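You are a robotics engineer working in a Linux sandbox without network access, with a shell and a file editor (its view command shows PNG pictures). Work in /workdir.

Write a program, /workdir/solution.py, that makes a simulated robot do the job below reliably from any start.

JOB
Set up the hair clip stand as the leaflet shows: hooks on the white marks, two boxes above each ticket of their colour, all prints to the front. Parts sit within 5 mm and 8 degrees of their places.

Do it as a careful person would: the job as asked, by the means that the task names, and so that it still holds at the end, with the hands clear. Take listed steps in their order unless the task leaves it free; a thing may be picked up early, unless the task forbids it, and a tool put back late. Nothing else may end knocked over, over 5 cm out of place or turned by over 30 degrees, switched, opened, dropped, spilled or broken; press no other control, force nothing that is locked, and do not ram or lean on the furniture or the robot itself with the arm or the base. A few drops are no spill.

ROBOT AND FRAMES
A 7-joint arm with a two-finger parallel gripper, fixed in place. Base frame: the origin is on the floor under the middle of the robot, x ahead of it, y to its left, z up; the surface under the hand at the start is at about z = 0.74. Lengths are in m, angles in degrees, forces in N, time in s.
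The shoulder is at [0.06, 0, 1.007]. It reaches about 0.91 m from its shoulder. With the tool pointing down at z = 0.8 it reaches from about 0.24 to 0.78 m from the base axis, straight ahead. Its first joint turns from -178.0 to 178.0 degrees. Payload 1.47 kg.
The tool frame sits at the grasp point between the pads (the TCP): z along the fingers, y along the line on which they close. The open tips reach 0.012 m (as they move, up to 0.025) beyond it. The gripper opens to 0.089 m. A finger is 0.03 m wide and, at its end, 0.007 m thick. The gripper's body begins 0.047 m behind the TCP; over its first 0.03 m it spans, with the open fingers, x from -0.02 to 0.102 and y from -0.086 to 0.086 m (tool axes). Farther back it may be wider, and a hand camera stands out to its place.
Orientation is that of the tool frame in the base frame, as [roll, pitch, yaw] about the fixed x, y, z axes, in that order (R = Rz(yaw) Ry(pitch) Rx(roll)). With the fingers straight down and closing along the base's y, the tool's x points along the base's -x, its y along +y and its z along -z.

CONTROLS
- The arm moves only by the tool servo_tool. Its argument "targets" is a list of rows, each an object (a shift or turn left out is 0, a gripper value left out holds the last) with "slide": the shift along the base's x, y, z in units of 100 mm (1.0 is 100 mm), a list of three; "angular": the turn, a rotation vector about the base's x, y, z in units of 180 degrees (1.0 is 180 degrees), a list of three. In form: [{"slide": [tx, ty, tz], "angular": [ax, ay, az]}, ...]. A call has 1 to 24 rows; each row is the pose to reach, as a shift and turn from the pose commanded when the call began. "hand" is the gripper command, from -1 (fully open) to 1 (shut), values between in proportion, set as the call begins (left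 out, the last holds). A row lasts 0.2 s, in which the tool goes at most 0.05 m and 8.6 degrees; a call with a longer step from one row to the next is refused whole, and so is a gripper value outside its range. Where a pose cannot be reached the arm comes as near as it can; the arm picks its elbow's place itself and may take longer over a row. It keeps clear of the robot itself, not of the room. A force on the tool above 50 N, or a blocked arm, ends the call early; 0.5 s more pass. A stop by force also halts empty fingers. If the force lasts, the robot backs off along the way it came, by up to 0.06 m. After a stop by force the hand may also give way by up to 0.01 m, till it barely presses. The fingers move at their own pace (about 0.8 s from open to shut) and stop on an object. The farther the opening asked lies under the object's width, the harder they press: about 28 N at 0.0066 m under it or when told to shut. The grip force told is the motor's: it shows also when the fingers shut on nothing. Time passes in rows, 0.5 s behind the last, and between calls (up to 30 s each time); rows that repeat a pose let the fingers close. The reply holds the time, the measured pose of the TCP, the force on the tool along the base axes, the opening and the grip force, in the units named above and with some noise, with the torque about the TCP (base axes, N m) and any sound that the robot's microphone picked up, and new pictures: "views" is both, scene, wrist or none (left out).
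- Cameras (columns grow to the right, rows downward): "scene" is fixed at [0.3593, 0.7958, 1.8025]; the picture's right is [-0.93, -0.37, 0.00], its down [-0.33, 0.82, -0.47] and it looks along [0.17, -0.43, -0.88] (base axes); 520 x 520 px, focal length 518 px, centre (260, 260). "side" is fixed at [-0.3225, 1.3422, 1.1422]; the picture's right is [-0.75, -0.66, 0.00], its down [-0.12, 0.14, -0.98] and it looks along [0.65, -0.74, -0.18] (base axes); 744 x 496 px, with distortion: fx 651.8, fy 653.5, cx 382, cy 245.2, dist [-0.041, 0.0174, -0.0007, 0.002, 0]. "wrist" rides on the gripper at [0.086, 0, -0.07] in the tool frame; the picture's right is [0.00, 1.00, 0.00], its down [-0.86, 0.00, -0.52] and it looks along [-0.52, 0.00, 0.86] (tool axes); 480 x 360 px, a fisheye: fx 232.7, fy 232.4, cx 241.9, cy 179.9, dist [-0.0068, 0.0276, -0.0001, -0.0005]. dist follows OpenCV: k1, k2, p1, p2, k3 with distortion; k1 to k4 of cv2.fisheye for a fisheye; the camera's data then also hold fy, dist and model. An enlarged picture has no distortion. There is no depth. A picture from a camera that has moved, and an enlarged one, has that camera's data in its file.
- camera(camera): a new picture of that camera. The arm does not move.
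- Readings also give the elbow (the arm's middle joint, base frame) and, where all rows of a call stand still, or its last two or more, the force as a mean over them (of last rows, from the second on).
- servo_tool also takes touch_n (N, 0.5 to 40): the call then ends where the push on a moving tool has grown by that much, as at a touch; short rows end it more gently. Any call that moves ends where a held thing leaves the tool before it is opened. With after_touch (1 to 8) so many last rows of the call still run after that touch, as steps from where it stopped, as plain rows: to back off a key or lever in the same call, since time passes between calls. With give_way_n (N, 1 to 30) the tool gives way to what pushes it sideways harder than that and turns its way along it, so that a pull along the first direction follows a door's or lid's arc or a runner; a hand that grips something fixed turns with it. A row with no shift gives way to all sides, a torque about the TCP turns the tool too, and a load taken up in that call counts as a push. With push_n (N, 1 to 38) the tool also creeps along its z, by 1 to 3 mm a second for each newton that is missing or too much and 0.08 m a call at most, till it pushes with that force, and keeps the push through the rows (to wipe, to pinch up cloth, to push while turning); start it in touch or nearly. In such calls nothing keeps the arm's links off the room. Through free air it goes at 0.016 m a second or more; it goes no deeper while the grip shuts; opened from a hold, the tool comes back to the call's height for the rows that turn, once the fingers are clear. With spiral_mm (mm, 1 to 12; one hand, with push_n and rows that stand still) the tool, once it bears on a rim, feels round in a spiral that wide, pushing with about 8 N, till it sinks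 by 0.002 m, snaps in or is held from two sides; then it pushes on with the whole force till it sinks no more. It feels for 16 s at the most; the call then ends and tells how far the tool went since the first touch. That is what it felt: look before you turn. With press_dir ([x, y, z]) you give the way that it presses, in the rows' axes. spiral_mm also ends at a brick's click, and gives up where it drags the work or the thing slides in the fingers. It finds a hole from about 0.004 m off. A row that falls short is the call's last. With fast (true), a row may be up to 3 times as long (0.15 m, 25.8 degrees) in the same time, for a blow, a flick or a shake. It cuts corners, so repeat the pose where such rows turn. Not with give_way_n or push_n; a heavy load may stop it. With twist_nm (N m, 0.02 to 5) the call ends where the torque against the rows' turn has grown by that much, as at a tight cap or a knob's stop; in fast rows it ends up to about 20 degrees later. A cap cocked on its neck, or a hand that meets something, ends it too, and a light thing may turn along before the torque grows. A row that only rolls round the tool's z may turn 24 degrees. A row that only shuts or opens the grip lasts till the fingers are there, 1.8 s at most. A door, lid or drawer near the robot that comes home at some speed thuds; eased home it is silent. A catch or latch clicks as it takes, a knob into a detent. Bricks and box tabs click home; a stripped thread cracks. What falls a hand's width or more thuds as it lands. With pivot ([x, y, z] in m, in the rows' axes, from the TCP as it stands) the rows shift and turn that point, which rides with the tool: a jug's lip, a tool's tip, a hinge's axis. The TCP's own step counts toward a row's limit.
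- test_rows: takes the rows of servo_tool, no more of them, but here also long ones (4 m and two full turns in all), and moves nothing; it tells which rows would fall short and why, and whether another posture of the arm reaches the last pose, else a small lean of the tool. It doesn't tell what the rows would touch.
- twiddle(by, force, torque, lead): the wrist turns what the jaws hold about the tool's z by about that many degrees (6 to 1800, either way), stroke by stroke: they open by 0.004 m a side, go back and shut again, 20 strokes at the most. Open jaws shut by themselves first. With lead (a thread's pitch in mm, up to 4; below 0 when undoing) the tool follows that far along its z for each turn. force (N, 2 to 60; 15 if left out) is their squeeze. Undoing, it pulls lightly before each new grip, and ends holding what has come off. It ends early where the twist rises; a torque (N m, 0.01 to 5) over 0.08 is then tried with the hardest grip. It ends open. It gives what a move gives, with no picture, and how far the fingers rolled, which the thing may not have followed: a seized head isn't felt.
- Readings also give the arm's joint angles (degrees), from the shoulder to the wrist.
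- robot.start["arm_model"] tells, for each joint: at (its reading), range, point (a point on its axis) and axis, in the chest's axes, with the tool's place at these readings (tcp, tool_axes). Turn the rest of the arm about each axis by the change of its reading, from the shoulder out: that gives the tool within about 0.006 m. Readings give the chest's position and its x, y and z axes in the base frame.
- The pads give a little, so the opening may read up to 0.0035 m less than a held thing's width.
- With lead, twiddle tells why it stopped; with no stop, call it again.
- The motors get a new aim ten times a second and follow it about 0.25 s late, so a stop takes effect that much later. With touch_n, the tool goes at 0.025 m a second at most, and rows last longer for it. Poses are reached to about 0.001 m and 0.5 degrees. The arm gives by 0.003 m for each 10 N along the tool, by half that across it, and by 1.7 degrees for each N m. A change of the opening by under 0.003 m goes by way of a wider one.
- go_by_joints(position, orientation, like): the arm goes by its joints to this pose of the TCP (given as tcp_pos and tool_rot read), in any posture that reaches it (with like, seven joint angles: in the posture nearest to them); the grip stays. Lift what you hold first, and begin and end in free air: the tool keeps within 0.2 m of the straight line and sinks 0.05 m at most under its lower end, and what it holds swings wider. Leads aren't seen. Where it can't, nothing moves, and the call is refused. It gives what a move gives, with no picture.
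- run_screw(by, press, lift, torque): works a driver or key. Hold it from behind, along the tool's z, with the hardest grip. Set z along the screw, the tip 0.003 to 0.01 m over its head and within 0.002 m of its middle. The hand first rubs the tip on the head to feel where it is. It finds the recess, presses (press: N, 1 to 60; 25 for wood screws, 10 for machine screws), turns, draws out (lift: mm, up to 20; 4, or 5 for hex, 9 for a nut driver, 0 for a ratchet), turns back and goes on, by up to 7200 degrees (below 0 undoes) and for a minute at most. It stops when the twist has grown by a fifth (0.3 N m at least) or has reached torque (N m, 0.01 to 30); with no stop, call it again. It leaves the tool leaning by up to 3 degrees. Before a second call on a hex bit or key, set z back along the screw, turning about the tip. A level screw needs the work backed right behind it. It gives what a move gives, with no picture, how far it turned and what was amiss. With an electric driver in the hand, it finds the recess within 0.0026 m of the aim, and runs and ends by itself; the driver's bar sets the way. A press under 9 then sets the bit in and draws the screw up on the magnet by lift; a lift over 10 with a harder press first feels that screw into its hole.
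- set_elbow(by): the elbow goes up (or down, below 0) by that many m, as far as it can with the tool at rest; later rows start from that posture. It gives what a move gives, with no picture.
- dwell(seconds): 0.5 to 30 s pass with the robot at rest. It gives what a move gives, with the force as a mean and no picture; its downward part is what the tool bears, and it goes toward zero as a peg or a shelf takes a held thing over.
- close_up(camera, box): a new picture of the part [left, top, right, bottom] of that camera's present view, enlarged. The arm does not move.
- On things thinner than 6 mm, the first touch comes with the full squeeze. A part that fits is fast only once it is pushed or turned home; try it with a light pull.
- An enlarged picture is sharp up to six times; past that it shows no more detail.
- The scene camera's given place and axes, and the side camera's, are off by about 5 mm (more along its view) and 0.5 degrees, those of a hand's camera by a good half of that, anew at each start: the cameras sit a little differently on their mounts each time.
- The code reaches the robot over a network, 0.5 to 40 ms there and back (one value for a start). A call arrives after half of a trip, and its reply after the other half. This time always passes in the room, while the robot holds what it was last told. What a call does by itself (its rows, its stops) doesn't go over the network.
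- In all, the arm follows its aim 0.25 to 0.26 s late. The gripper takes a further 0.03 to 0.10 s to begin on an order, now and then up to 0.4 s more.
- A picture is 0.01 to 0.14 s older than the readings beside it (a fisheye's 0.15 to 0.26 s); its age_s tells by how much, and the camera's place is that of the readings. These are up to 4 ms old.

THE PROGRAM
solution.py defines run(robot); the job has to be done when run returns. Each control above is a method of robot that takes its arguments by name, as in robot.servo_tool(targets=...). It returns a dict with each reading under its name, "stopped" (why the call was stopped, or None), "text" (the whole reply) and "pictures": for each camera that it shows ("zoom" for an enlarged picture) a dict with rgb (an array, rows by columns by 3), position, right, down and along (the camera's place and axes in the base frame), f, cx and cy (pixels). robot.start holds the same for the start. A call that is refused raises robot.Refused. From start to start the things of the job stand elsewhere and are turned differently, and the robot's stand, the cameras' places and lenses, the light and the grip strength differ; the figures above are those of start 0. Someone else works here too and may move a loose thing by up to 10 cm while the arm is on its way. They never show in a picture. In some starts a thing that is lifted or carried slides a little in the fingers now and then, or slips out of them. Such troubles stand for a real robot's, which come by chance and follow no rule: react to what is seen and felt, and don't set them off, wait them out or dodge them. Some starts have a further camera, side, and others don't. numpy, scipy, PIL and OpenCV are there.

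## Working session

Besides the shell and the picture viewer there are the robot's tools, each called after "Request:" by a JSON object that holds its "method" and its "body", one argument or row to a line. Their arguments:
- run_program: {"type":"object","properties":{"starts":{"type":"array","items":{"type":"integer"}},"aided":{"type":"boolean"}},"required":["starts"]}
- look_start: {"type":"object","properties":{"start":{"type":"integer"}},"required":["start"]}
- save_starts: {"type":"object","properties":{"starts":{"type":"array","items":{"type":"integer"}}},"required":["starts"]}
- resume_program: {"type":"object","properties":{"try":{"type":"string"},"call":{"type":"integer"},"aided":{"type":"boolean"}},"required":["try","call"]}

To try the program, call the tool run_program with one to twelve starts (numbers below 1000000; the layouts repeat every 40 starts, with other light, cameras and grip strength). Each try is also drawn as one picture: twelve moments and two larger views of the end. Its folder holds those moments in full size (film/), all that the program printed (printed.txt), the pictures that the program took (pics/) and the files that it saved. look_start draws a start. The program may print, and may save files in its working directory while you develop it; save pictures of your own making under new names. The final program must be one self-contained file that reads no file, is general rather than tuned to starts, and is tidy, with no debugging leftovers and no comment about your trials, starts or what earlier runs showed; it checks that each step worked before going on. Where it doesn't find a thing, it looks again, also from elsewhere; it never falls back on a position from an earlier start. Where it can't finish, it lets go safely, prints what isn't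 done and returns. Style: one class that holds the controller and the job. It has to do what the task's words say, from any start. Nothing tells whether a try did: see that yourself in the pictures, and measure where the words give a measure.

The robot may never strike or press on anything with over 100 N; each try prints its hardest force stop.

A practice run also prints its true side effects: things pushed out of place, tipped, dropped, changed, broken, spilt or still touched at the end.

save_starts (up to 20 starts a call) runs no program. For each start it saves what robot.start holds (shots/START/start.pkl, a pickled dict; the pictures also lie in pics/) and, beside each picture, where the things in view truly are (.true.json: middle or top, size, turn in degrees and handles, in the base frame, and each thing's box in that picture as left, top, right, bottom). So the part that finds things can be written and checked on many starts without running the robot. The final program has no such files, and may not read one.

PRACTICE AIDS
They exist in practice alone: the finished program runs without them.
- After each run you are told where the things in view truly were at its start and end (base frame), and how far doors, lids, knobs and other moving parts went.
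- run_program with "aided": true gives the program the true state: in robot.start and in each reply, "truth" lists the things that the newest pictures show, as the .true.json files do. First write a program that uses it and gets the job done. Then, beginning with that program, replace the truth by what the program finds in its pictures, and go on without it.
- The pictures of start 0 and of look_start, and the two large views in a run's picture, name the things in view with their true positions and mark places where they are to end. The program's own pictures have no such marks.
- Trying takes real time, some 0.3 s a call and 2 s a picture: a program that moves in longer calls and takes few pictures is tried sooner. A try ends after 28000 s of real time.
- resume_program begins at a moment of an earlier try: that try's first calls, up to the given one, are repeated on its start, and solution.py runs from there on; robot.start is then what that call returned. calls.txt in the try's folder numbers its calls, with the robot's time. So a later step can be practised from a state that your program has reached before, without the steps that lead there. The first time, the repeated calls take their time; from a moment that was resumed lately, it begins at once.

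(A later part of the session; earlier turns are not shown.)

```bash
cd /workdir; cat src/g_job.py | sed -n 520,970p
```

```text
                strain = np.where(usable, np.maximum(strain, more), np.inf)
            costs[clear] += strain + lean_costs(poses[clear, 0])
        return costs, first

    def rate_route(self, part, holds, width, route):
        """Costs and first postures for taking a part along a route with these holds, and letting go."""
        poses = [pose @ holds for pose in route] + [route[-1] @ holds @ shift(z=-back) for back in (25, BACK_OFF)]
        hand = hand_blocks(width + 2 * RELEASE_GAP, 2 * RELEASE_GAP)
        return self.rate(np.stack(poses, 1), hand, self.obstacles(part))

    def lift_for(self, part):
        """How far a part is first lifted straight up: out of its holder or off its ground, never into what is above."""
        if part.mounted:
            return 3
        heights = np.arange(10, (LIFTS[part.kind] if part.pose[2, 2] > 0.95 else 50) + 1, 10)
        gaps = clearance([shift(z=z) @ part.pose for z in heights], part.shape.body, self.obstacles(part))
        nearing = (np.diff(gaps) < -1.5) & (gaps[1:] < 15)
        return heights[nearing.argmax() if nearing.any() else -1]

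    def pick_options(self, part, spare=False):
        """Batches of the grips with which the hand can go down to a part, close on it alone and lift it."""
        batches, others, lift = [], self.obstacles(part), self.lift_for(part)
        for grips in GRIPS[part.kind] + SPARE_GRIPS[part.kind] * spare:
            picks = part.pose @ grips.reaches
            wrists = np.linalg.norm(picks[:, :3, 3] - 150 * picks[:, :3, 2] - self.arm.shoulder, axis=1)
            least = grips.costs + lean_costs(picks)
            order = np.argsort(least)
            order = order[(picks[order, 2, 2] < -0.3) & (wrists[order] < 750)]
            batches += [(least[order[i]], grips, order[i:i + 150]) for i in range(0, len(order), 150)]
        for least, grips, batch in sorted(batches, key=lambda batch: batch[0]):
            closing = hand_blocks(grips.opening, grips.opening - grips.width)
            costs = grips.costs[batch] + gap_costs(clearance(part.pose @ grips.reaches[batch], closing, others, 8))
            batch, costs = batch[np.isfinite(costs)], costs[np.isfinite(costs)]
            if not len(batch):
                continue
            picks = part.pose @ grips.reaches[batch]
            stops = [picks @ shift(z=-back) for back in (BACK_OFF, 30, 12, 0)]
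            stops += [shift(z=share * lift) @ picks for share in (0.4, 1)]
            more, joints = self.rate(np.stack(stops, 1), hand_blocks(grips.opening), others)
            usable = np.isfinite(more)
            if usable.any():
                yield Record(least=least, grips=grips, chosen=batch[usable], costs=(costs + more)[usable],
                             joints=joints[usable])

    def plan(self, part, route, options=None):
        """The best grip with which the part can be both picked up and taken along the route."""
        best = None
        for batch in options or self.pick_options(part):
            if best and best.cost < batch.least:
                break
            grips = batch.grips
            costs = batch.costs + self.rate_route(part, grips.holds[batch.chosen], grips.width, route)[0]
            i = costs.argmin()
            if costs[i] < (best.cost if best else np.inf):
                best = Record(cost=costs[i], width=grips.width, opening=grips.opening, joints=batch.joints[i],
                              hold=grips.holds[batch.chosen[i]], reach=grips.reaches[batch.chosen[i]])
        return best

    def resting_routes(self, part):
        """Routes to roomy places nearby for setting a part down: upright if it can be, at last as it is."""
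        heights, lay = np.array([60, 25, SET_DOWN_GAP]), part.lay if part is self.held else part.pose
        for place in self.perches(lay) if part.kind == 'sign' else []:
            yield [shift(z=z) @ place for z in heights]
        reach = np.linalg.norm((self.bare - self.arm.shoulder)[:, :2], axis=1)
        usable = (self.free_radius > 15) & (reach > 280) & (reach < 700) & on_table(self.bare, self.table, 50)
        spots, around = self.bare[usable], bodies_of(self.others(part))
        room = distance_to(spots[:, None] + [[0, 0, 20], [0, 0, 150]], around).min((1, 2))
        costs = (np.linalg.norm(spots - middle_of(part), axis=1) / 8 + np.maximum(0, np.abs(reach[usable] - 480) - 100)
                 - np.minimum(room, 120) - np.minimum(self.free_radius[usable], 60))
        spots = spread_out(spots[np.argsort(costs)], 55)
        for rest in SET_DOWN[part.kind] + [lay]:
            rest = grounded(part.shape, rest)
            places = (shift(*spot) @ turn('z', yaw) @ rest for spot in spots for yaw in range(0, 360, 45))
            roomy = (place for place in places if clearance([place], part.shape.body, around)[0] > 18
                     and on_table(apply(place, part.shape.points), self.table, 25).all())
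            for place in itertools.islice(roomy, 56):
                yield [shift(z=z) @ place for z in heights]

    def perches(self, lay):
        """Places for the sign: in its holder, or flat across a raised thing, where a finger can get under its edge."""
        for holder, yaw in itertools.product(self.of_kind('sign holder'), (0, 180)):
            yield holder.pose @ turn('z', yaw) @ RESTS['sign'][0]
        shape = SHAPES['sign']
        flat = grounded(shape, turn('x', np.copysign(90, lay[2, 1])))
        for support in self.of_kind('carton') + self.of_kind('sign holder'):
            _, (length, width, height) = support.shape.blocks[0]
            around = bodies_of([part for part in self.others(support) if part.kind != 'sign'])
            for along, yaw in itertools.product(both_ways(0, 80), both_ways(90, 60, 120, 40, 140)[::-1]):
                place = support.pose @ turn('z', 90 * (width > length)) @ shift(along, 0, height) @ turn('z', yaw) @ flat
                if clearance([place], shape.body, around)[0] > 6:
                    yield place

    def free_shifts(self, part):
        """Level shifts along which a part can slide and stay on the table, the shortest first."""
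        shifts, around = [], bodies_of(self.others(part))
        for heading in range(0, 360, 20):
            line = np.outer(np.arange(0, 161, 5), turn('z', heading)[:3, 0])
            gaps = clearance([shift(x, y, 3) @ part.pose for x, y, _ in line], part.shape.body, around)
            free = np.cumprod(gaps > min(gaps[0], 2) - 1.5) * on_table(middle_of(part) + line, self.table, 40)
            shifts += [line[i] for i in (5, 10, 16, 23, 32) if free[i]]
        return sorted(shifts, key=np.linalg.norm)

    def plan_drag(self, part):
        """Where to press on a part, and the shift that brings it to where it is easy to grip."""
        (tools, costs), hand, start, best = presses(part), hand_blocks(0), part.pose, None
        costs += self.rate(np.stack([tools @ shift(z=-BACK_OFF), tools], 1), hand, self.obstacles())[0]
        chosen = np.argsort(costs)[:min(200, np.isfinite(costs).sum())]
        tools, costs = tools[chosen], costs[chosen]
        for move in self.free_shifts(part) if len(tools) else []:
            if best and best.cost < 10 + np.linalg.norm(move) / 8:
                break
            stops = [shift(*share * move) @ tools for share in np.linspace(0, 1, 6)]
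            stops = [stops[0] @ shift(z=-BACK_OFF), *stops, stops[-1] @ shift(z=-BACK_OFF)]
            more, joints = self.rate(np.stack(stops, 1), hand, self.obstacles(part))
            i = (costs + more).argmin()
            part.pose = shift(*move) @ start
            batch = np.isfinite(more[i]) and next(self.pick_options(part, spare=True), None)
            part.pose = start
            cost = batch.costs.min() + (costs + more)[i] / 2 + np.linalg.norm(move) / 25 if batch else np.inf
            if cost < (best.cost if best else np.inf):
                best = Record(cost=cost, pose=tools[i], joints=joints[i], move=move)
        return best

    # ------------------------------------------------------------ picking and placing

    def hover(self, part, route, spare):
        """Brings the open hand over a part, as a fresh look shows it, and returns the plan for its grasp."""
        for _ in range(4):
            plan, before = self.plan(part, route, self.pick_options(part, spare)), part.pose
            if not plan:
                raise RuntimeError(f'there is no way to grip the {part.kind}')
            self.set_opening(plan.opening)
            self.travel(part.pose @ plan.reach @ shift(z=-BACK_OFF), plan.joints)
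            views = self.look_closely(part)
            seen = self.refit(part, views, LEVEL) or self.refit(part, views, LEVEL, reaches=WIDE_REACHES)
            if part.kind == 'sign':
                # From above the sign shows only its edge, which tells too little of where its ends are.
                seen &= difference(before, part.pose)[0] < 7
                part.pose = part.pose @ shift(x=(invert(part.pose) @ before)[0, 3])
            if not seen:
                raise RuntimeError(f'the {part.kind} is not where it was')
            if difference(before, part.pose)[0] < 5 and (part.mounted or not self.turn_to_print(part, views)):
                return plan
        raise RuntimeError(f'the {part.kind} could not be measured')

    def pick(self, part, route, spare=False):
        """Grips a part in a way that suits the route, and lifts it."""
        plan = self.hover(part, route, spare)
        pose = part.pose @ plan.reach
        self.line_up(pose @ shift(z=-30))
        if self.slide([pose], touch=5) and difference(self.tool, pose)[0] > 2:
            raise RuntimeError(f'the fingers met something beside the {part.kind}')
        self.trim()
        self.set_opening(0)
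        askew = difference(plan.hold, plan.reach)[1] > 1
        if not max(plan.width - 4.5, plan.width / 2) < self.opening < (plan.opening - 4 if askew else plan.width + 3):
            raise RuntimeError(f'the fingers did not close on the {part.kind}')
        miss = (invert(self.aim) @ self.tool)[:3, 3] * [1, 0, 1]
        part.lay, lift = part.pose, self.lift_for(part)
        self.held, self.held_width, self.hold = part, plan.width, plan.hold @ shift(*miss)
        self.slide([shift(z=lift) @ self.aim], pace=12)

    def carry(self, route, above=0.0):
        """Takes the held part to the beginning of a route or, where there is room, to a height above that."""
        (cost,), (joints,) = self.rate_route(self.held, self.hold[None], self.held_width, route)
        if not np.isfinite(cost):
            raise RuntimeError(f'the {self.held.kind} cannot be placed as it is held')
        pose = route[0] @ self.hold
        higher = self.raised(joints, pose[2, 3] + above)
        (over,), (gap,) = self.leeway(higher[None])
        self.travel(*(over, higher) if above and gap > 20 else (pose, joints))

    def measure_held(self):
        """Finds out whether the held part has slid or turned between the pads; returns the pictures."""
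        part, across, views = self.held, self.tool[:3, 1], self.look_closely(self.held)
        level = unit(np.cross(across, [0, 0, 1]) + 1e-3 * self.tool[:3, 0])
        axes = np.transpose([level, across, np.cross(level, across)])
        fits = []
        for drop, part.pose in [(drop, shift(z=-drop) @ part.pose) for drop in DROPS[part.kind]]:
            fit_edges([part], views, HELD[part.kind], self.others(part), axes=axes)
            fits.append((part.support - drop / 200, part.pose))
            if part.support > 0.72:
                break
        merit, part.pose = max(fits, key=lambda fit: fit[0])
        if merit < 0.5 and not self.refit(part, views, SLIPPED[part.kind], 0.45, axes=axes, reaches=WIDE_REACHES):
            raise RuntimeError(f'the {part.kind} has shifted too far in the fingers')
        self.hold = invert(part.pose) @ self.tool
        return views

    def bring(self, step):
        """Takes the held part to the stand in two stages, looking at both after each."""
        for _ in range(3):
            self.carry(route_for(step, self.stand), above=130)
            views = self.measure_held()[:1]
            if self.turn_to_print(self.held, views):
                self.hold = invert(self.held.pose) @ self.tool
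                continue
            if self.refit(self.stand, views, LEVEL):
                self.carry(route_for(step, self.stand))
                if self.refit(self.stand, self.measure_held(), LEVEL):
                    return
            self.find_stand()
        raise RuntimeError('the stand could not be measured')

    def insert(self, route):
        """Takes the held part along a route into its place, feeling to the sides if it catches."""
        kind = self.held.kind
        for nudge in NUDGES[kind]:
            poses = [shift(*route[-1][:3, :3] @ nudge) @ pose @ self.hold for pose in route]
            if kind == 'box':
                poses[3:] = [pose @ self.hold for pose in route[3:]]
            self.line_up(poses[1])
            self.slide(poses[2:-1] + [shift(z=-1.5) @ poses[-1]], touch=4 if kind == 'box' else 7, pace=5)
            if difference(self.tool, poses[-1])[0] < NEAR_ENOUGH[kind]:
                return
            self.slide(poses[1:2], pace=5)
        self.slide(poses[:1], pace=5)
        raise RuntimeError(f'the {kind} did not go in')

    def release(self):
        self.held = None
        self.set_opening(self.held_width + 2 * RELEASE_GAP)
        self.slide([self.aim @ shift(z=-BACK_OFF)], pace=12)

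    def set_down(self, route):
        """Lowers the held part at the end of a route, till it rests or the fingers all but touch, and lets go."""
        self.carry(route)
        self.line_up(route[1] @ self.hold)
        pose = route[-1] @ self.hold
        room, = clearance([pose], hand_blocks(self.held_width + 2 * RELEASE_GAP), self.obstacles())
        self.slide([shift(z=-min(room - 1, 2 * SET_DOWN_GAP)) @ pose], touch=4, pace=5)
        self.release()

    def put_aside(self):
        """Sets the held part down wherever that can be done as it is held."""
        for route in self.resting_routes(self.held):
            if np.isfinite(self.rate_route(self.held, self.hold[None], self.held_width, route)[0][0]):
                return self.set_down(route)
        raise RuntimeError(f'there is no place to set the {self.held.kind} down')

    def let_go(self):
        """Lowers the held part where it is till it rests on something, and opens the hand."""
        self.slide([shift(z=TABLE_Z - self.aim[2, 3]) @ self.aim], touch=3, pace=8)
        self.release()

    def drag(self, part):
        """Draws a part that cannot be gripped as it lies out into the open, with the shut fingertips pressed on it."""
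        plan = self.plan_drag(part)
        if not plan:
            raise RuntimeError(f'there is no way to get at the {part.kind}')
        self.set_opening(0)
        self.travel(plan.pose @ shift(z=-BACK_OFF), plan.joints)
        if self.slide([plan.pose], touch=4) or not self.slide([shift(z=-2.5 * PRESS_GAP) @ plan.pose], touch=2, pace=3):
            raise RuntimeError(f'the {part.kind} is not where it was')
        self.slide([self.aim] * 3 + [shift(*plan.move) @ self.aim], pace=8, push_n=3, press_dir=[0, 0, -1])
        self.aim, part.pose = self.tool, shift(*plan.move) @ part.pose
        end = shift(*plan.move) @ plan.pose
        self.slide([end, end @ shift(z=-BACK_OFF)], touch=6)

    def regrip(self, part, route):
        """Moves a part that cannot be taken along the route as it lies to where it can, or else is easiest to grip."""
        start, options, choices = part.pose, list(self.pick_options(part, spare=True)), []
        asides = (aside for aside in self.resting_routes(part) if options and self.plan(part, aside, options))
        for aside in itertools.islice(asides, 16):
            part.pose = shift(z=-SET_DOWN_GAP) @ aside[-1]
            further = list(self.pick_options(part))
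            helps = further and any(self.plan(part, route @ symmetry, further) for symmetry in SYMMETRIES[part.kind])
            part.pose = start
            choices.append((np.inf if helps else sum(len(batch.chosen) for batch in further), aside))
            if helps:
                break
        if not choices:
            return self.drag(part)
        _, aside = max(choices, key=lambda choice: choice[0])
        self.pick(part, aside, spare=True)
        self.set_down(aside)

    # ------------------------------------------------------------ the job

    def choose(self, step, route):
        """The loose part to use for a step: one that went astray, else the easiest to take."""
        parts, choices = self.loose(step.kind, step.colour), []
        for part in [part for part in parts if part.astray and step.tries < 5] or parts:
            for part.pose in [part.pose @ symmetry for symmetry in SYMMETRIES[part.kind]]:
                choices.append((getattr(self.plan(part, route), 'cost', np.inf), -part.pose[2, 2], part, part.pose))
        if not choices:
            raise RuntimeError(f'no {step.kind} was found')
        *_, part, part.pose = min(choices, key=lambda choice: choice[:2])
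        return part

    def choose_swing(self, step):
        """Where the arm hardly reaches a rod, has the box threaded on swung outward, with the hand leaning."""
        grips, costs = GRIPS['box'][0], {}
        for step.swing in both_ways(0, 4, 8, 12, 16):
            rated, _ = self.rate_route(None, grips.holds, grips.width, route_for(step, self.stand))
            costs[step.swing] = np.sort(rated + grips.costs)[5] + abs(step.swing) / 4
            if costs[0] < 5:
                break
        step.swing = min(costs, key=costs.get)

    def mount(self, step):
        """Fetches a loose part for a step and puts it in its place."""
        if step.kind == 'box':
            self.choose_swing(step)
        route = route_for(step, self.stand)
        for _ in range(5):
            self.search(step)
            part = self.in_work = self.choose(step, route)
            if self.plan(part, route):
                break
            self.regrip(part, route)
            self.forget_part()
        else:
            raise RuntimeError(f'the {step.kind} could not be set right')
        self.pick(part, route)
        self.bring(step)
        # From here on, even a part that slips may drop into its place; the inspection will tell.
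        part.mounted, step.part, self.touched_stand = True, part, True
        self.insert(route_for(step, self.stand))
        self.release()

    def adjust(self, step):
        """Shifts a part that is on the stand, but not quite in its place."""
        part, seat, self.touched_stand = step.part, self.stand.pose @ seat_of(step, self.stand), True
        if part.kind != 'box' and misfit(step, self.stand)[1] > 4:
            part.mounted, part.astray, step.part = False, True, None
            return self.mount(step)
        if part.kind == 'hook':
            seat = shift(*seat[:3, 3] - part.pose[:3, 3]) @ part.pose
        route = [shift(z=3) @ seat, seat]
        self.in_work = part
        self.pick(part, route)
        try:
            self.slide(route[:1] @ self.hold, touch=7, pace=4)
            self.trim()
            self.slide(route[1:] @ self.hold, touch=7, pace=4)
        finally:
            self.release()

    def locate_mounted(self, step, views):
        """Fits a step's part to the views, and tells whether it is on the stand."""
        part, fits = step.part, []
        for number, part.pose in enumerate(likely_poses(step, self.stand)):
            fit_edges([part], views, MOUNTED[part.kind], self.others(part), axes=self.stand.pose[:3, :3],
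                      reaches=(4, 3, 2, 1.5, 1, 1))
            if number == 0 and part.support > 0.75:
                return True
            colour = colour_support(views[::2], part, self.parts) - 0.6 if part.kind == 'box' else 0
            if all(apart(part, other, 12) for other in self.of_kind(part.kind) if other is not part):
                fits.append((part.support + colour - 0.01 * number, part.pose))
        merit, part.pose = max(fits, key=lambda fit: fit[0], default=(0, part.pose))
        return merit > 0.55 or (part.kind != 'box' and self.refit(part, views, PLAY, 0.64, axes=self.stand.pose[:3, :3]))

    def inspect(self):
        """Measures what is on the stand, and strikes out the steps whose part is gone.

        Hooks and boxes show best from the stand's ends, the bar and the sign from its front.
        """
        hooked = any(step.part for step in self.steps if step.kind == 'hook')
        steps = [step for step in self.steps if step.part and not (step.kind == 'bar' and hooked)]
        for _ in range(2):
            target, views = apply(self.stand.pose, [0, np.mean(ROWS), 150]), []
            swings = [0, 90, 180] if any(step.kind in ('bar', 'sign') for step in steps) else [0, 180]
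            for swing in swings[::1 if (self.tool[:3, 3] - target) @ self.stand.pose[:3, 0] < 0 else -1]:
                views.append(self.look_at(target, yaw_of(self.stand.pose) + swing, 36, 280))
                views.append(self.zoom(views[-1], apply(self.stand.pose, INSPECTED)))
            if self.refit(self.stand, views, LEVEL):
                break
            self.find_stand()
        else:
            raise RuntimeError('the stand could not be measured')
        self.read_colours(views[::2])
        for step in steps:
            if (step.base and not step.base.part) or not self.locate_mounted(step, views):
                print(f'the {step.name} is not on the stand')
                self.parts.remove(step.part)
                step.part, step.trail, step.pointed = None, [middle_of(step.part)], self.stand.pose[:3, 0]
        self.touched_stand = False
        if hooked and not any(step.part for step in self.steps if step.kind == 'hook'):
            self.inspect()

    def forget_part(self):
        """Notes where the part in work was last, or was being carried, so that it is looked for there."""
        part, self.in_work = self.in_work, None
        ends = middle_of(part), apply(part.came_from, part.shape.middle)
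        self.step.trail = list(np.linspace(*ends, 2 + int(np.linalg.norm(np.subtract(*ends)) / 250)))
        self.step.pointed = part.pose[:3, 0]
        self.parts.remove(part)

    def free_hand(self):
        """Gets the hand empty and away from the part in work."""
        if self.held:
            self.held.mounted, self.step.part = False, None
            self.put_aside()
        elif self.in_work:
            self.set_opening(max(self.opening, 30))
            self.slide([self.aim @ shift(z=-BACK_OFF)], touch=6)

    def recover(self):
        """Frees the hand after a mishap; a loose part that was in work has to be found anew."""
        for action in (self.free_hand, self.free_hand, self.let_go):
            try:
                action()
            except Exception as trouble:
                print(trouble)
            if not self.held:
                break
        if self.in_work and not self.in_work.mounted and not self.held:
            self.forget_part()

    def attempt(self, action, *arguments):
        """Does an action, and clears up after it if it goes wrong."""
        try:
            action(*arguments)
        except Exception as trouble:
            print(trouble)
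            self.recover()
        self.in_work = None

    def next_step(self):
        """The first step that needs work and has tries left; none once a part cannot be mounted."""
        for step in self.steps:
            if not step.part:
                return step if step.tries < 6 else None
            along, up, turned = misfit(step, self.stand)
            hemmed = any(other.part for other in self.steps if step in (other.base, other.behind))
            askew = turned > 6.5 if step.kind == 'box' else up > 4
            slid = step.kind in ('hook', 'box') and abs(along) > (3.5 if hemmed else 2.2)
            if step.tries < 6 and (askew or slid):
                return step

    def run(self):
        for radius, height in SWEEPS:
            if not self.steps:
                self.attempt(self.survey, radius, height)
        while not self.held and self.next_step():
            self.step = self.next_step()
            self.step.tries += 1
            self.attempt(self.adjust if self.step.part else self.mount, self.step)
            if self.touched_stand or self.step.tries > 2:
                self.attempt(self.inspect)
        self.report()

    def report(self):
        if not self.steps:
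            print('Nothing is done: the stand was not found.')
        for step in self.steps:
            along, up, turned = misfit(step, self.stand) if step.part else [np.inf] * 3
            if np.hypot(along, up) > 5 or turned > 8:
                print(f'Not done: the {step.name} is not in its place.')
```

```bash
cd /workdir; cat src/e_fallen.py src/e_find.py
```

```text
# ---------------------------------------------------------------- finding what has fallen

def grey_map(view, size, darker=False):
    """How much each pixel looks like a grey thing, smaller than the size, that stands out from its ground."""
    sharp, ground = (np.log(image + np.float32(8)) for image in (view.rgb, cv2.medianBlur(view.rgb, size)))
    contrast = (ground - sharp).mean(2) / 0.25 if darker else np.linalg.norm(sharp - ground, axis=2) / 0.15
    return np.clip(contrast - 0.6, 0, 1) * (view.colours['white'] + view.colours['black'])


def part_map(view, kind, colour):
    """How much each pixel looks like a part of this kind; white says little where a white thing is known to be."""
    if kind == 'hook':
        return cv2.dilate(grey_map(view, 35), np.ones((3, 3)))
    if kind == 'bar':
        found = np.maximum(grey_map(view, 81, True), view.colours['black'])
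    elif kind == 'sign':
        found = np.maximum(view.colours['magenta'] + view.colours['pink'], view.colours['sign'] * (0.5 + view.open / 2))
    else:
        found = view.colours[colour]
    return cv2.morphologyEx(found, cv2.MORPH_CLOSE, np.ones((9, 9)))


def over_table(view, corners):
    """1 where a view looks toward the table, 0 where it looks past it."""
    rim = np.concatenate([np.linspace(a, b, 30) for a, b in zip(corners, np.roll(corners, -1, axis=0))])
    pixels = project(view, np.c_[rim, np.full(len(rim), TABLE_Z)])
    return cv2.fillPoly(np.zeros(view.rgb.shape[:2], np.float32), [pixels.astype(np.int32)], 1)


def hull(views, kind, colour, grid, table, grounds, firm):
    """For a grid of points, how well each fits being in, and being out of, a part of this kind."""
    rows, total, count, least = grid.reshape(len(grid), -1, 3), 0, 0, 1
    for view in views:
        pixels = project(view, rows)
        visible = sample(open_pixels(view) * over_table(view, table), pixels)
        shown = visible * sample(part_map(view, kind, colour), pixels)
        total, count, least = total + shown, count + visible, np.minimum(least, shown + 1 - visible)
    least *= count > 1.5
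    within = (total / np.maximum(count, 0.8 * len(views))) ** 2 + 0.5 * least
    likely = within > 0.15
    near = np.clip(2 - distance_to(rows[likely], grounds).min(-1) / 50, 0, 1)
    free = distance_to(rows[likely], (firm[0], np.maximum(firm[1] - 1, 0.5))).min(-1) > 0
    within[likely] = np.where(free, within[likely] * near, -0.5)
    return [np.pad(volume.reshape(grid.shape[:3]), 1) for volume in (within, -least)]


def shell(shape, random, count=70):
    """Points just in, and points a little out of, a shape's edges."""
    chosen = random.choice(np.nonzero(~shape.on_face)[0], count)
    points, ways = shape.points[chosen], unit(random.normal(size=(count, 60, 3)))
    room = distance_to(points[:, None] + 6 * ways, solids(np.eye(4), shape.body)).min(-1)
    outward = ways[np.arange(count), room.argmax(1)]
    return points - 2.5 * outward * (shape.radii[chosen] == 0)[:, None], points + 6 * outward


def turned_about(pivots, turns, shifts):
    poses = np.tile(np.eye(4), (len(pivots), 1, 1))
    poses[:, :3, :3], poses[:, :3, 3] = turns.as_matrix(), pivots + shifts - turns.apply(pivots)
    return poses


def crowding(places, scores):
    """For each place, how many better ones lie in the same small cell."""
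    cells = (places // 30) @ [1, 1e3, 1e6]
    order = np.lexsort((-scores, cells))
    ranks = np.empty(len(order))
    ranks[order] = np.arange(len(order)) - np.searchsorted(cells[order], cells[order])
    return ranks


def resting(poses, shape, grounds, firm, play):
    """At which poses a shape touches one of the grounds and is sunk into nothing firm, give or take the play."""
    return (clearance(poses, shape.body, grounds, 12) < play) & (clearance(poses, shape.body, firm, 12) > -play)


def tumbled(views, kind, colour, centre, table, grounds, firm, count=24):
    """Likely poses of a part that may lie any way up: many random poses climb toward its hull."""
    shape, random = SHAPES[kind], np.random.default_rng(0)
    step, radius, height = {'hook': (3, 190, 200), 'box': (4, 230, 220)}.get(kind, (4, 280, 280))
    low, high = np.r_[centre[:2] - radius, TABLE_Z - 2 * step], np.r_[centre[:2] + radius, TABLE_Z + height]
    grid = np.stack(np.meshgrid(*(np.arange(a, b, step) for a, b in zip(low, high)), indexing='ij'), -1)
    within, without = hull(views, kind, colour, grid, table, grounds, firm)
    inner, outer = shell(shape, random)

    def scores(poses):
        total = 0
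        for volume, points in ((within, inner), (without, outer)):
            cells = (poses[:, :3, :3] @ points.T + poses[:, :3, 3:] - low[:, None]) / step + 1.5
            total += volume.take(np.ravel_multi_index(cells.astype(int).transpose(1, 0, 2), volume.shape, 'clip'))
        return total.mean(1)

    weights = np.maximum(within[1:-1, 1:-1, 1:-1].ravel().astype(float), 1e-3) ** 5
    seeds = grid.reshape(-1, 3)[random.choice(len(weights), 20000, p=weights / weights.sum())]
    pivots = random.choice(inner, len(seeds))
    poses = turned_about(pivots, Rotation.from_quat(random.normal(size=(len(seeds), 4))), seeds - pivots)
    best, levers = scores(poses), np.sqrt(inner.var(0).sum() - inner.var(0))
    for size in np.geomspace(10, 1.2, 150):
        ranks = crowding(poses[:, :3, :3] @ shape.middle + poses[:, :3, 3], best)
        keep = np.argsort(0.002 * ranks - best)[:max(1500, int(0.92 * len(best)))]
        poses, best = poses[keep], best[keep]
        shifts, turns = size * random.normal(size=(2, len(poses), 3)) * (random.random((2, len(poses), 3)) < 0.5)
        trials = poses @ turned_about(random.choice(inner, len(poses)), Rotation.from_rotvec(turns / levers), shifts)
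        merits = scores(trials)
        poses[merits > best], best = trials[merits > best], np.maximum(merits, best)
    parts, places = [], poses[:, :3, :3] @ inner.T + poses[:, :3, 3:]
    merits = best * resting(poses, shape, grounds, firm, 9)
    while len(parts) < count and merits.max() > 0.15:
        i = merits.argmax()
        parts.append(new_part(kind, poses[i], colour))
        parts[-1].score = best[i]
        distances = np.linalg.norm(places - places[i], axis=1).mean(1)
        merits *= np.select([distances < 7, distances < 40], [0, 0.95], 1)
    return parts


# ---------------------------------------------------------------- finding by colours

# Each colour as log(red / green), log(blue / green) and log(brightness), against the table's.
PALETTE = [('table', 0.02, 0.0, -0.1), ('white', 0.17, 0.17, 0.45), ('black', 0.1, 0.17, -1.2),
           ('brown', 0.45, -0.17, -0.35), ('red', 0.66, -0.08, 0.1), ('orange', 0.7, -0.48, 0.0),
           ('purple', 0.45, 0.66, -0.1), ('pink', 0.76, 0.4, 0.1), ('magenta', 1.15, 0.6, -0.2)]
BOX_COLOURS = ('pink', 'purple', 'orange')


def colour_maps(rgb, usual_table):
    """For each colour, how well each pixel matches it (0 to 1), judged against the table nearby."""
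    logs = np.log(cv2.GaussianBlur(rgb, (0, 0), 0.7).astype(np.float32) + 4)
    table = table_pixels(rgb)
    typical = np.median(logs[table], axis=0) if table.mean() > 0.03 else np.log(np.float32(usual_table) + 4)
    weight = cv2.erode(table.astype(np.float32), np.ones((7, 7)))[..., None]
    nearby = cv2.blur(cv2.blur(np.dstack([(logs - typical) * weight, weight]), (71, 71)), (71, 71))
    logs = logs - typical - nearby[..., :3] / (nearby[..., 3:] + 0.05)
    red, blue, light = logs[..., 0] - logs[..., 1], logs[..., 2] - logs[..., 1], logs.mean(2)
    misses = np.array([np.sqrt((red - r) ** 2 + (blue - b) ** 2 + 0.06 * (light - l) ** 2) for _, r, b, l in PALETTE])
    shares = np.exp((misses.min(0) - misses) / 0.04)
    maps = dict(zip([name for name, *_ in PALETTE], shares / shares.sum(0)))
    maps['sign'] = maps['magenta'] + maps['pink'] + maps['red'] + 0.8 * maps['white']
    return maps


def open_pixels(view, covered=()):
    """1 where the view shows the room, 0 on the hand, on the covered parts and off the lens."""
    rows, columns = np.indices(view.rgb.shape[:2])
    mask = np.ones(rows.shape, np.float32)
    if view.fisheye is not None:
        mask[np.hypot(columns - view.centre[0], rows - view.centre[1]) > 1.04 * view.focal[0]] = 0
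    grid = np.array(list(itertools.product(np.linspace(0, 1, 5), repeat=3)))
    bodies = [(view.tool, hand_blocks(view.opening)[np.r_[0, 5:13]])] + [(p.pose, p.shape.blocks) for p in covered]
    for pose, blocks in bodies:
        for low, high in blocks:
            local = apply(invert(view.camera) @ pose, low - 2 + grid * (high - low + 4))
            if (local[:, 2] > 5).any():
                pixels = np.clip(to_pixels(view, local[local[:, 2] > 5]), -5000, 5000).astype(np.int32)
                cv2.fillConvexPoly(mask, cv2.convexHull(pixels), 0)
    return mask


def colour_template(shape, rest, colour, gap):
    """Pairs of points just in and just out of a resting part, on a few levels: (point, (colour, within))."""
    random = np.random.default_rng(0)
    pieces = [(own, random.uniform(low, high, (800, 3))) for (low, high), own in zip(shape.blocks, shape.colours) if own]
    pieces += [('white', a + random.uniform(size=(800, 1)) * (b - a)) for a, b, _ in shape.rods]
    pieces = [(colour if own == 'own' else own, apply(rest, points)) for own, points in pieces]
    heights = np.concatenate([points[:, 2] for _, points in pieces])
    top, spacing = heights.max() - 1, max(3, np.ptp(heights) / 8)
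    widths = np.array([np.linalg.norm(np.ptp(points[:, :2], axis=0)) for _, points in pieces])
    template, solid = [], shape.body if shape.rods else shape.blocks
    for (own, points), width in zip(pieces, widths):
        points[:, 2] = np.maximum(top - np.round((top - points[:, 2]) / spacing) * spacing, heights.min() + 3)
        around = points + unit(random.normal(size=points.shape) * [1, 1, 0]) * random.uniform(gap, 3 * gap, (800, 1))
        valid = (inside(apply(invert(rest), points), solid, 1.5).any(1)
                 & ~inside(apply(invert(rest), around), solid, gap).any(1))
        for i in np.nonzero(valid)[0][:round(90 * width / widths.sum())]:
            template += [(points[i], (own, True)), (around[i], (own, False))]
    return template


def colour_evidence(views, grid, keys):
    """For each (colour, within), how well the grid's points fit being in or out of such a thing.

    A point through which any view shows bare table is empty.
    """
    pixels = [project(view, grid) for view in views]
    visible = np.array([sample(view.open, at) for view, at in zip(views, pixels)])

    def shown(colour):
        return visible * np.array([sample(view.colours[colour], at) for view, at in zip(views, pixels)])

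    empty, count = shown('table').max(0), np.maximum(visible.sum(0), 1)
    return {(colour, within): shown(colour).sum(0) / count - 0.5 * empty if within
            else 0.5 * empty - (shown(colour) + 1 - visible).min(0) for colour, within in keys}


def colour_search(views, template, centre, radius, step, yaws, count, allowed):
    """The best few (score, pose) for a template, turned and set at allowed places about the centre."""
    points = np.array([point for point, _ in template])
    half, rim = int(radius / step), int(np.hypot(points[:, 0], points[:, 1]).max() / step) + 2
    size, ticks = 2 * half + 1, np.arange(-half - rim, half + rim + 1) * step
    grid = np.dstack(np.meshgrid(centre[0] + ticks, centre[1] + ticks, [0], indexing='ij'))
    evidence = {z: colour_evidence(views, grid + [0, 0, z], {key for point, key in template if point[2] == z})
                for z in np.unique(points[:, 2])}
    layers = [evidence[point[2]][key] for point, key in template]
    places = grid[rim:-rim, rim:-rim]
    scores = np.tile(np.where(allowed(places + [0, 0, TABLE_Z]), 0, -9).astype(np.float32), (len(yaws), 1, 1))
    for score, yaw in zip(scores, yaws):
        cells = np.round(apply(turn('z', yaw), points)[:, :2] / step).astype(int) + rim
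        for (i, j), layer in zip(cells, layers):
            cv2.scaleAdd(layer[i:i + size, j:j + size], 2 / len(layers), score, score)
    found = []
    for _ in range(count):
        k, i, j = np.unravel_index(scores.argmax(), scores.shape)
        found.append((scores[k, i, j], shift(*places[i, j]) @ turn('z', yaws[k])))
        alike, span = np.abs((yaws - yaws[k] + 180) % 360 - 180) < 30, int(24 / step)
        scores[alike, max(0, i - span):i + span + 1, max(0, j - span):j + span + 1] = -9
    return found


def candidates(views, kind, colour, rest, centre, radius, allowed, count):
    """Likely places of a part that rests in the given way, each with its colour `score`."""
    shape, step = SHAPES[kind], min(radius / 60 + 1, 4 if kind == 'hook' else 8)
    rest = shift(*-apply(rest, shape.middle)[:2], TABLE_Z) @ rest
    coarse, fine = (colour_template(shape, rest, colour, gap) for gap in (max(4, step), 4))
    parts = []
    for score, pose in colour_search(views, coarse, centre, radius, step, np.arange(0, 360, 4), count, allowed):
        if score > 0.1:
            yaws = yaw_of(pose) + np.arange(-8, 8.1, 1)
            (score, pose), = colour_search(views, fine, pose[:2, 3], 14, 2, yaws, 1, allowed)
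            parts.append(new_part(kind, pose @ rest, colour))
            parts[-1].score = score
    return parts


def bare_table(views):
    """Points at which the views show nothing but the table top, and the free radius about each."""
    ticks = np.arange(-1200, 1201, 10.0)
    grid = np.dstack(np.meshgrid(ticks, ticks, [TABLE_Z], indexing='ij'))
    green = colour_evidence(views, grid, [('table', True)])['table', True] > 0.3
    green = large_patches(cv2.erode(green.astype(np.uint8), np.ones((3, 3))) > 0, 100)
    return grid[green], 10 * cv2.distanceTransform(green.astype(np.uint8), cv2.DIST_L2, 5)[green]


def on_table(points, corners, margin):
    """Which points lie over the table, at least the margin in from its edge."""
    inward = unit(np.roll(corners, -1, axis=0) - corners)[:, ::-1] * [-1, 1]
    return (points[..., :2] @ inward.T - (corners * inward).sum(1) > margin).all(-1)


def bodies_of(parts):
    """The parts' collision blocks as obstacles."""
    return tuple(map(np.concatenate, zip(*[solids(part.pose, part.shape.body) for part in parts])))


def colour_support(views, part, parts):
    """The share of a box's visible top and sides that has its colour, or that colour's shades."""
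    rim = [(x, y, z) for y in (-5, 5) for x, z in
           [(x, 72.3) for x in range(-24, 25, 6)] + [(x, z) for x in (-28.3, 28.3) for z in range(6, 70, 10)]]
    points, shares = apply(part.pose, rim), []
    for view in views:
        seen = in_sight(view, points, parts)
        if seen.any():
            coloured = sum(view.colours[colour] for colour in (part.colour, 'brown', 'red'))
            shares += list(sample(coloured, project(view, points[seen])[None])[0])
    return np.mean(shares) if shares else 0.0


def patch(x0, x1, y, z0, z1):
    return np.array(list(itertools.product(np.linspace(x0, x1, 35), [y], np.linspace(z0, z1, 9))))


def face_pixels(view, part, points, parts):
    """The pixels of points on a part's front or back, if the view shows most of them and not at a graze."""
    points = apply(part.pose, points)
    seen = in_sight(view, points, parts) & (np.abs(unit(view.camera[:3, 3] - points) @ part.pose[:3, 1]) > 0.3)
    return project(view, points[seen])[None] if seen.mean() > 0.5 else None


def saturation(view, pixels):
    colours = np.log(sample(view.rgb, pixels)[0] + 4.0)
    return np.ptp(colours, axis=1).mean()


def print_evidence(views, part, parts):
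    """Above zero where the views show a part's print on the front of its model, below where on the back.

    A box has a pale window under its title on its front only, and the sign is coloured on its front only.
    """
    evidence = 0.0
    for view, side in itertools.product(views, (-1, 1)):
        if part.kind == 'box':
            window, title = (face_pixels(view, part, patch(-21, 21, 8.3 * side, *zone), parts)
                             for zone in ((41, 54), (59, 70)))
            if window is not None and title is not None:
                evidence -= side * (0.72 - saturation(view, window) / saturation(view, title))
        elif part.kind == 'sign':
            face = face_pixels(view, part, patch(-120, 120, 2.3 * side, 25, 58), parts)
            if face is not None:
                evidence -= side * (saturation(view, face) - 0.45)
    return evidence


def apart(a, b, distance=22):
    return np.linalg.norm(middle_of(a) - middle_of(b)) > distance


HOLDERS = {'bar': 'bar holder', 'hook': 'hook holder', 'box': 'carton', 'sign': 'sign holder'}
STOCK = {'bar': Counter([None]), 'hook': Counter([None] * 3), 'box': Counter(BOX_COLOURS * 2), 'sign': Counter([None])}

# How parts stand in or beside their holders, and how they can be set down, the best way first;
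# a hook that is let go 25 degrees off a face tips onto it.
RESTS = {'bar': [shift(z=13)], 'box': [shift(z=4)], 'sign': [shift(z=4)],
         'hook': [shift(z=z) @ turn('x', tilt) for z, tilt in ((49, 0), (38, 17), (29, 12), (29, -5))]}
SET_DOWN = {'bar': [np.eye(4)], 'box': [np.eye(4)], 'sign': [],
            'hook': [turn('x', 10) @ turn('y', roll) for roll in (0, 25, -25, 90, -90, 115, -115)] + [turn('x', -90)]}
FLOORS = {'carton': 4, 'stand': 10}
SYMMETRIES = dict.fromkeys(HOLDERS, [np.eye(4)]) | {'bar': [np.eye(4)] + [turn(axis, 180) for axis in 'zxy']}

# What close pictures show of a part that is really there: the share of its edges, and that plus its colour score.
SURE = {'bar': (0.67, 1.05), 'hook': (0.63, 1.3), 'box': (0.62, 1.3), 'sign': (0.78, 1.3)}

# From how far a kind of part is looked for; a long one that has fallen may stand on end.
VIEWING = {'bar': 370, 'hook': 240, 'box': 310, 'sign': 370}

# Arcs from which the table is surveyed: radius and height.
SWEEPS = ((440, 400), (360, 460), (500, 380), (440, 400))

# How far off a part may be, along and about three axes.
LEVEL = [5, 5, 0.02, 0.005, 0.005, 3]
STANDING = [5, 5, 1.5, 0.2, 0.2, 3]
LOOSE = [4, 4, 4, 6, 6, 4]
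TUMBLED = [5, 5, 5, 8, 8, 8]
PLAY = [2, 2, 2, 2, 1, 1]
MOUNTED = {'bar': [2, 0.02, 0.8, 2, 0.2, 0.02], 'hook': [3, 1, 1.5, 3, 0.5, 0.5],
           'box': [1.5, 3, 1.5, 1.5, 1.5, 3], 'sign': [2, 0.5, 0.3, 1, 0.2, 0.2]}
HELD = {'bar': [3, 0.1, 5, 0.1, 3, 0.1], 'hook': [0.3, 0.1, 5, 0.1, 0.2, 0.1], 'box': [0.3, 0.1, 5, 0.1, 0.2, 0.1],
        'sign': [0.02, 0.1, 0.02, 0.1, 0.02, 0.1]}
SLIPPED = dict.fromkeys(HELD, [8, 0.1, 10, 0.1, 10, 0.1]) | {'sign': [0.5, 0.1, 10, 0.1, 10, 0.1]}
DROPS = {'bar': (0, 5, 10), 'hook': (0, 5, 10), 'box': (0, 5, 10, 15, 20, 25), 'sign': (0,)}
WIDE_REACHES = (12, 9, 7, 5, 3, 2, 1.5, 1, 1)
```

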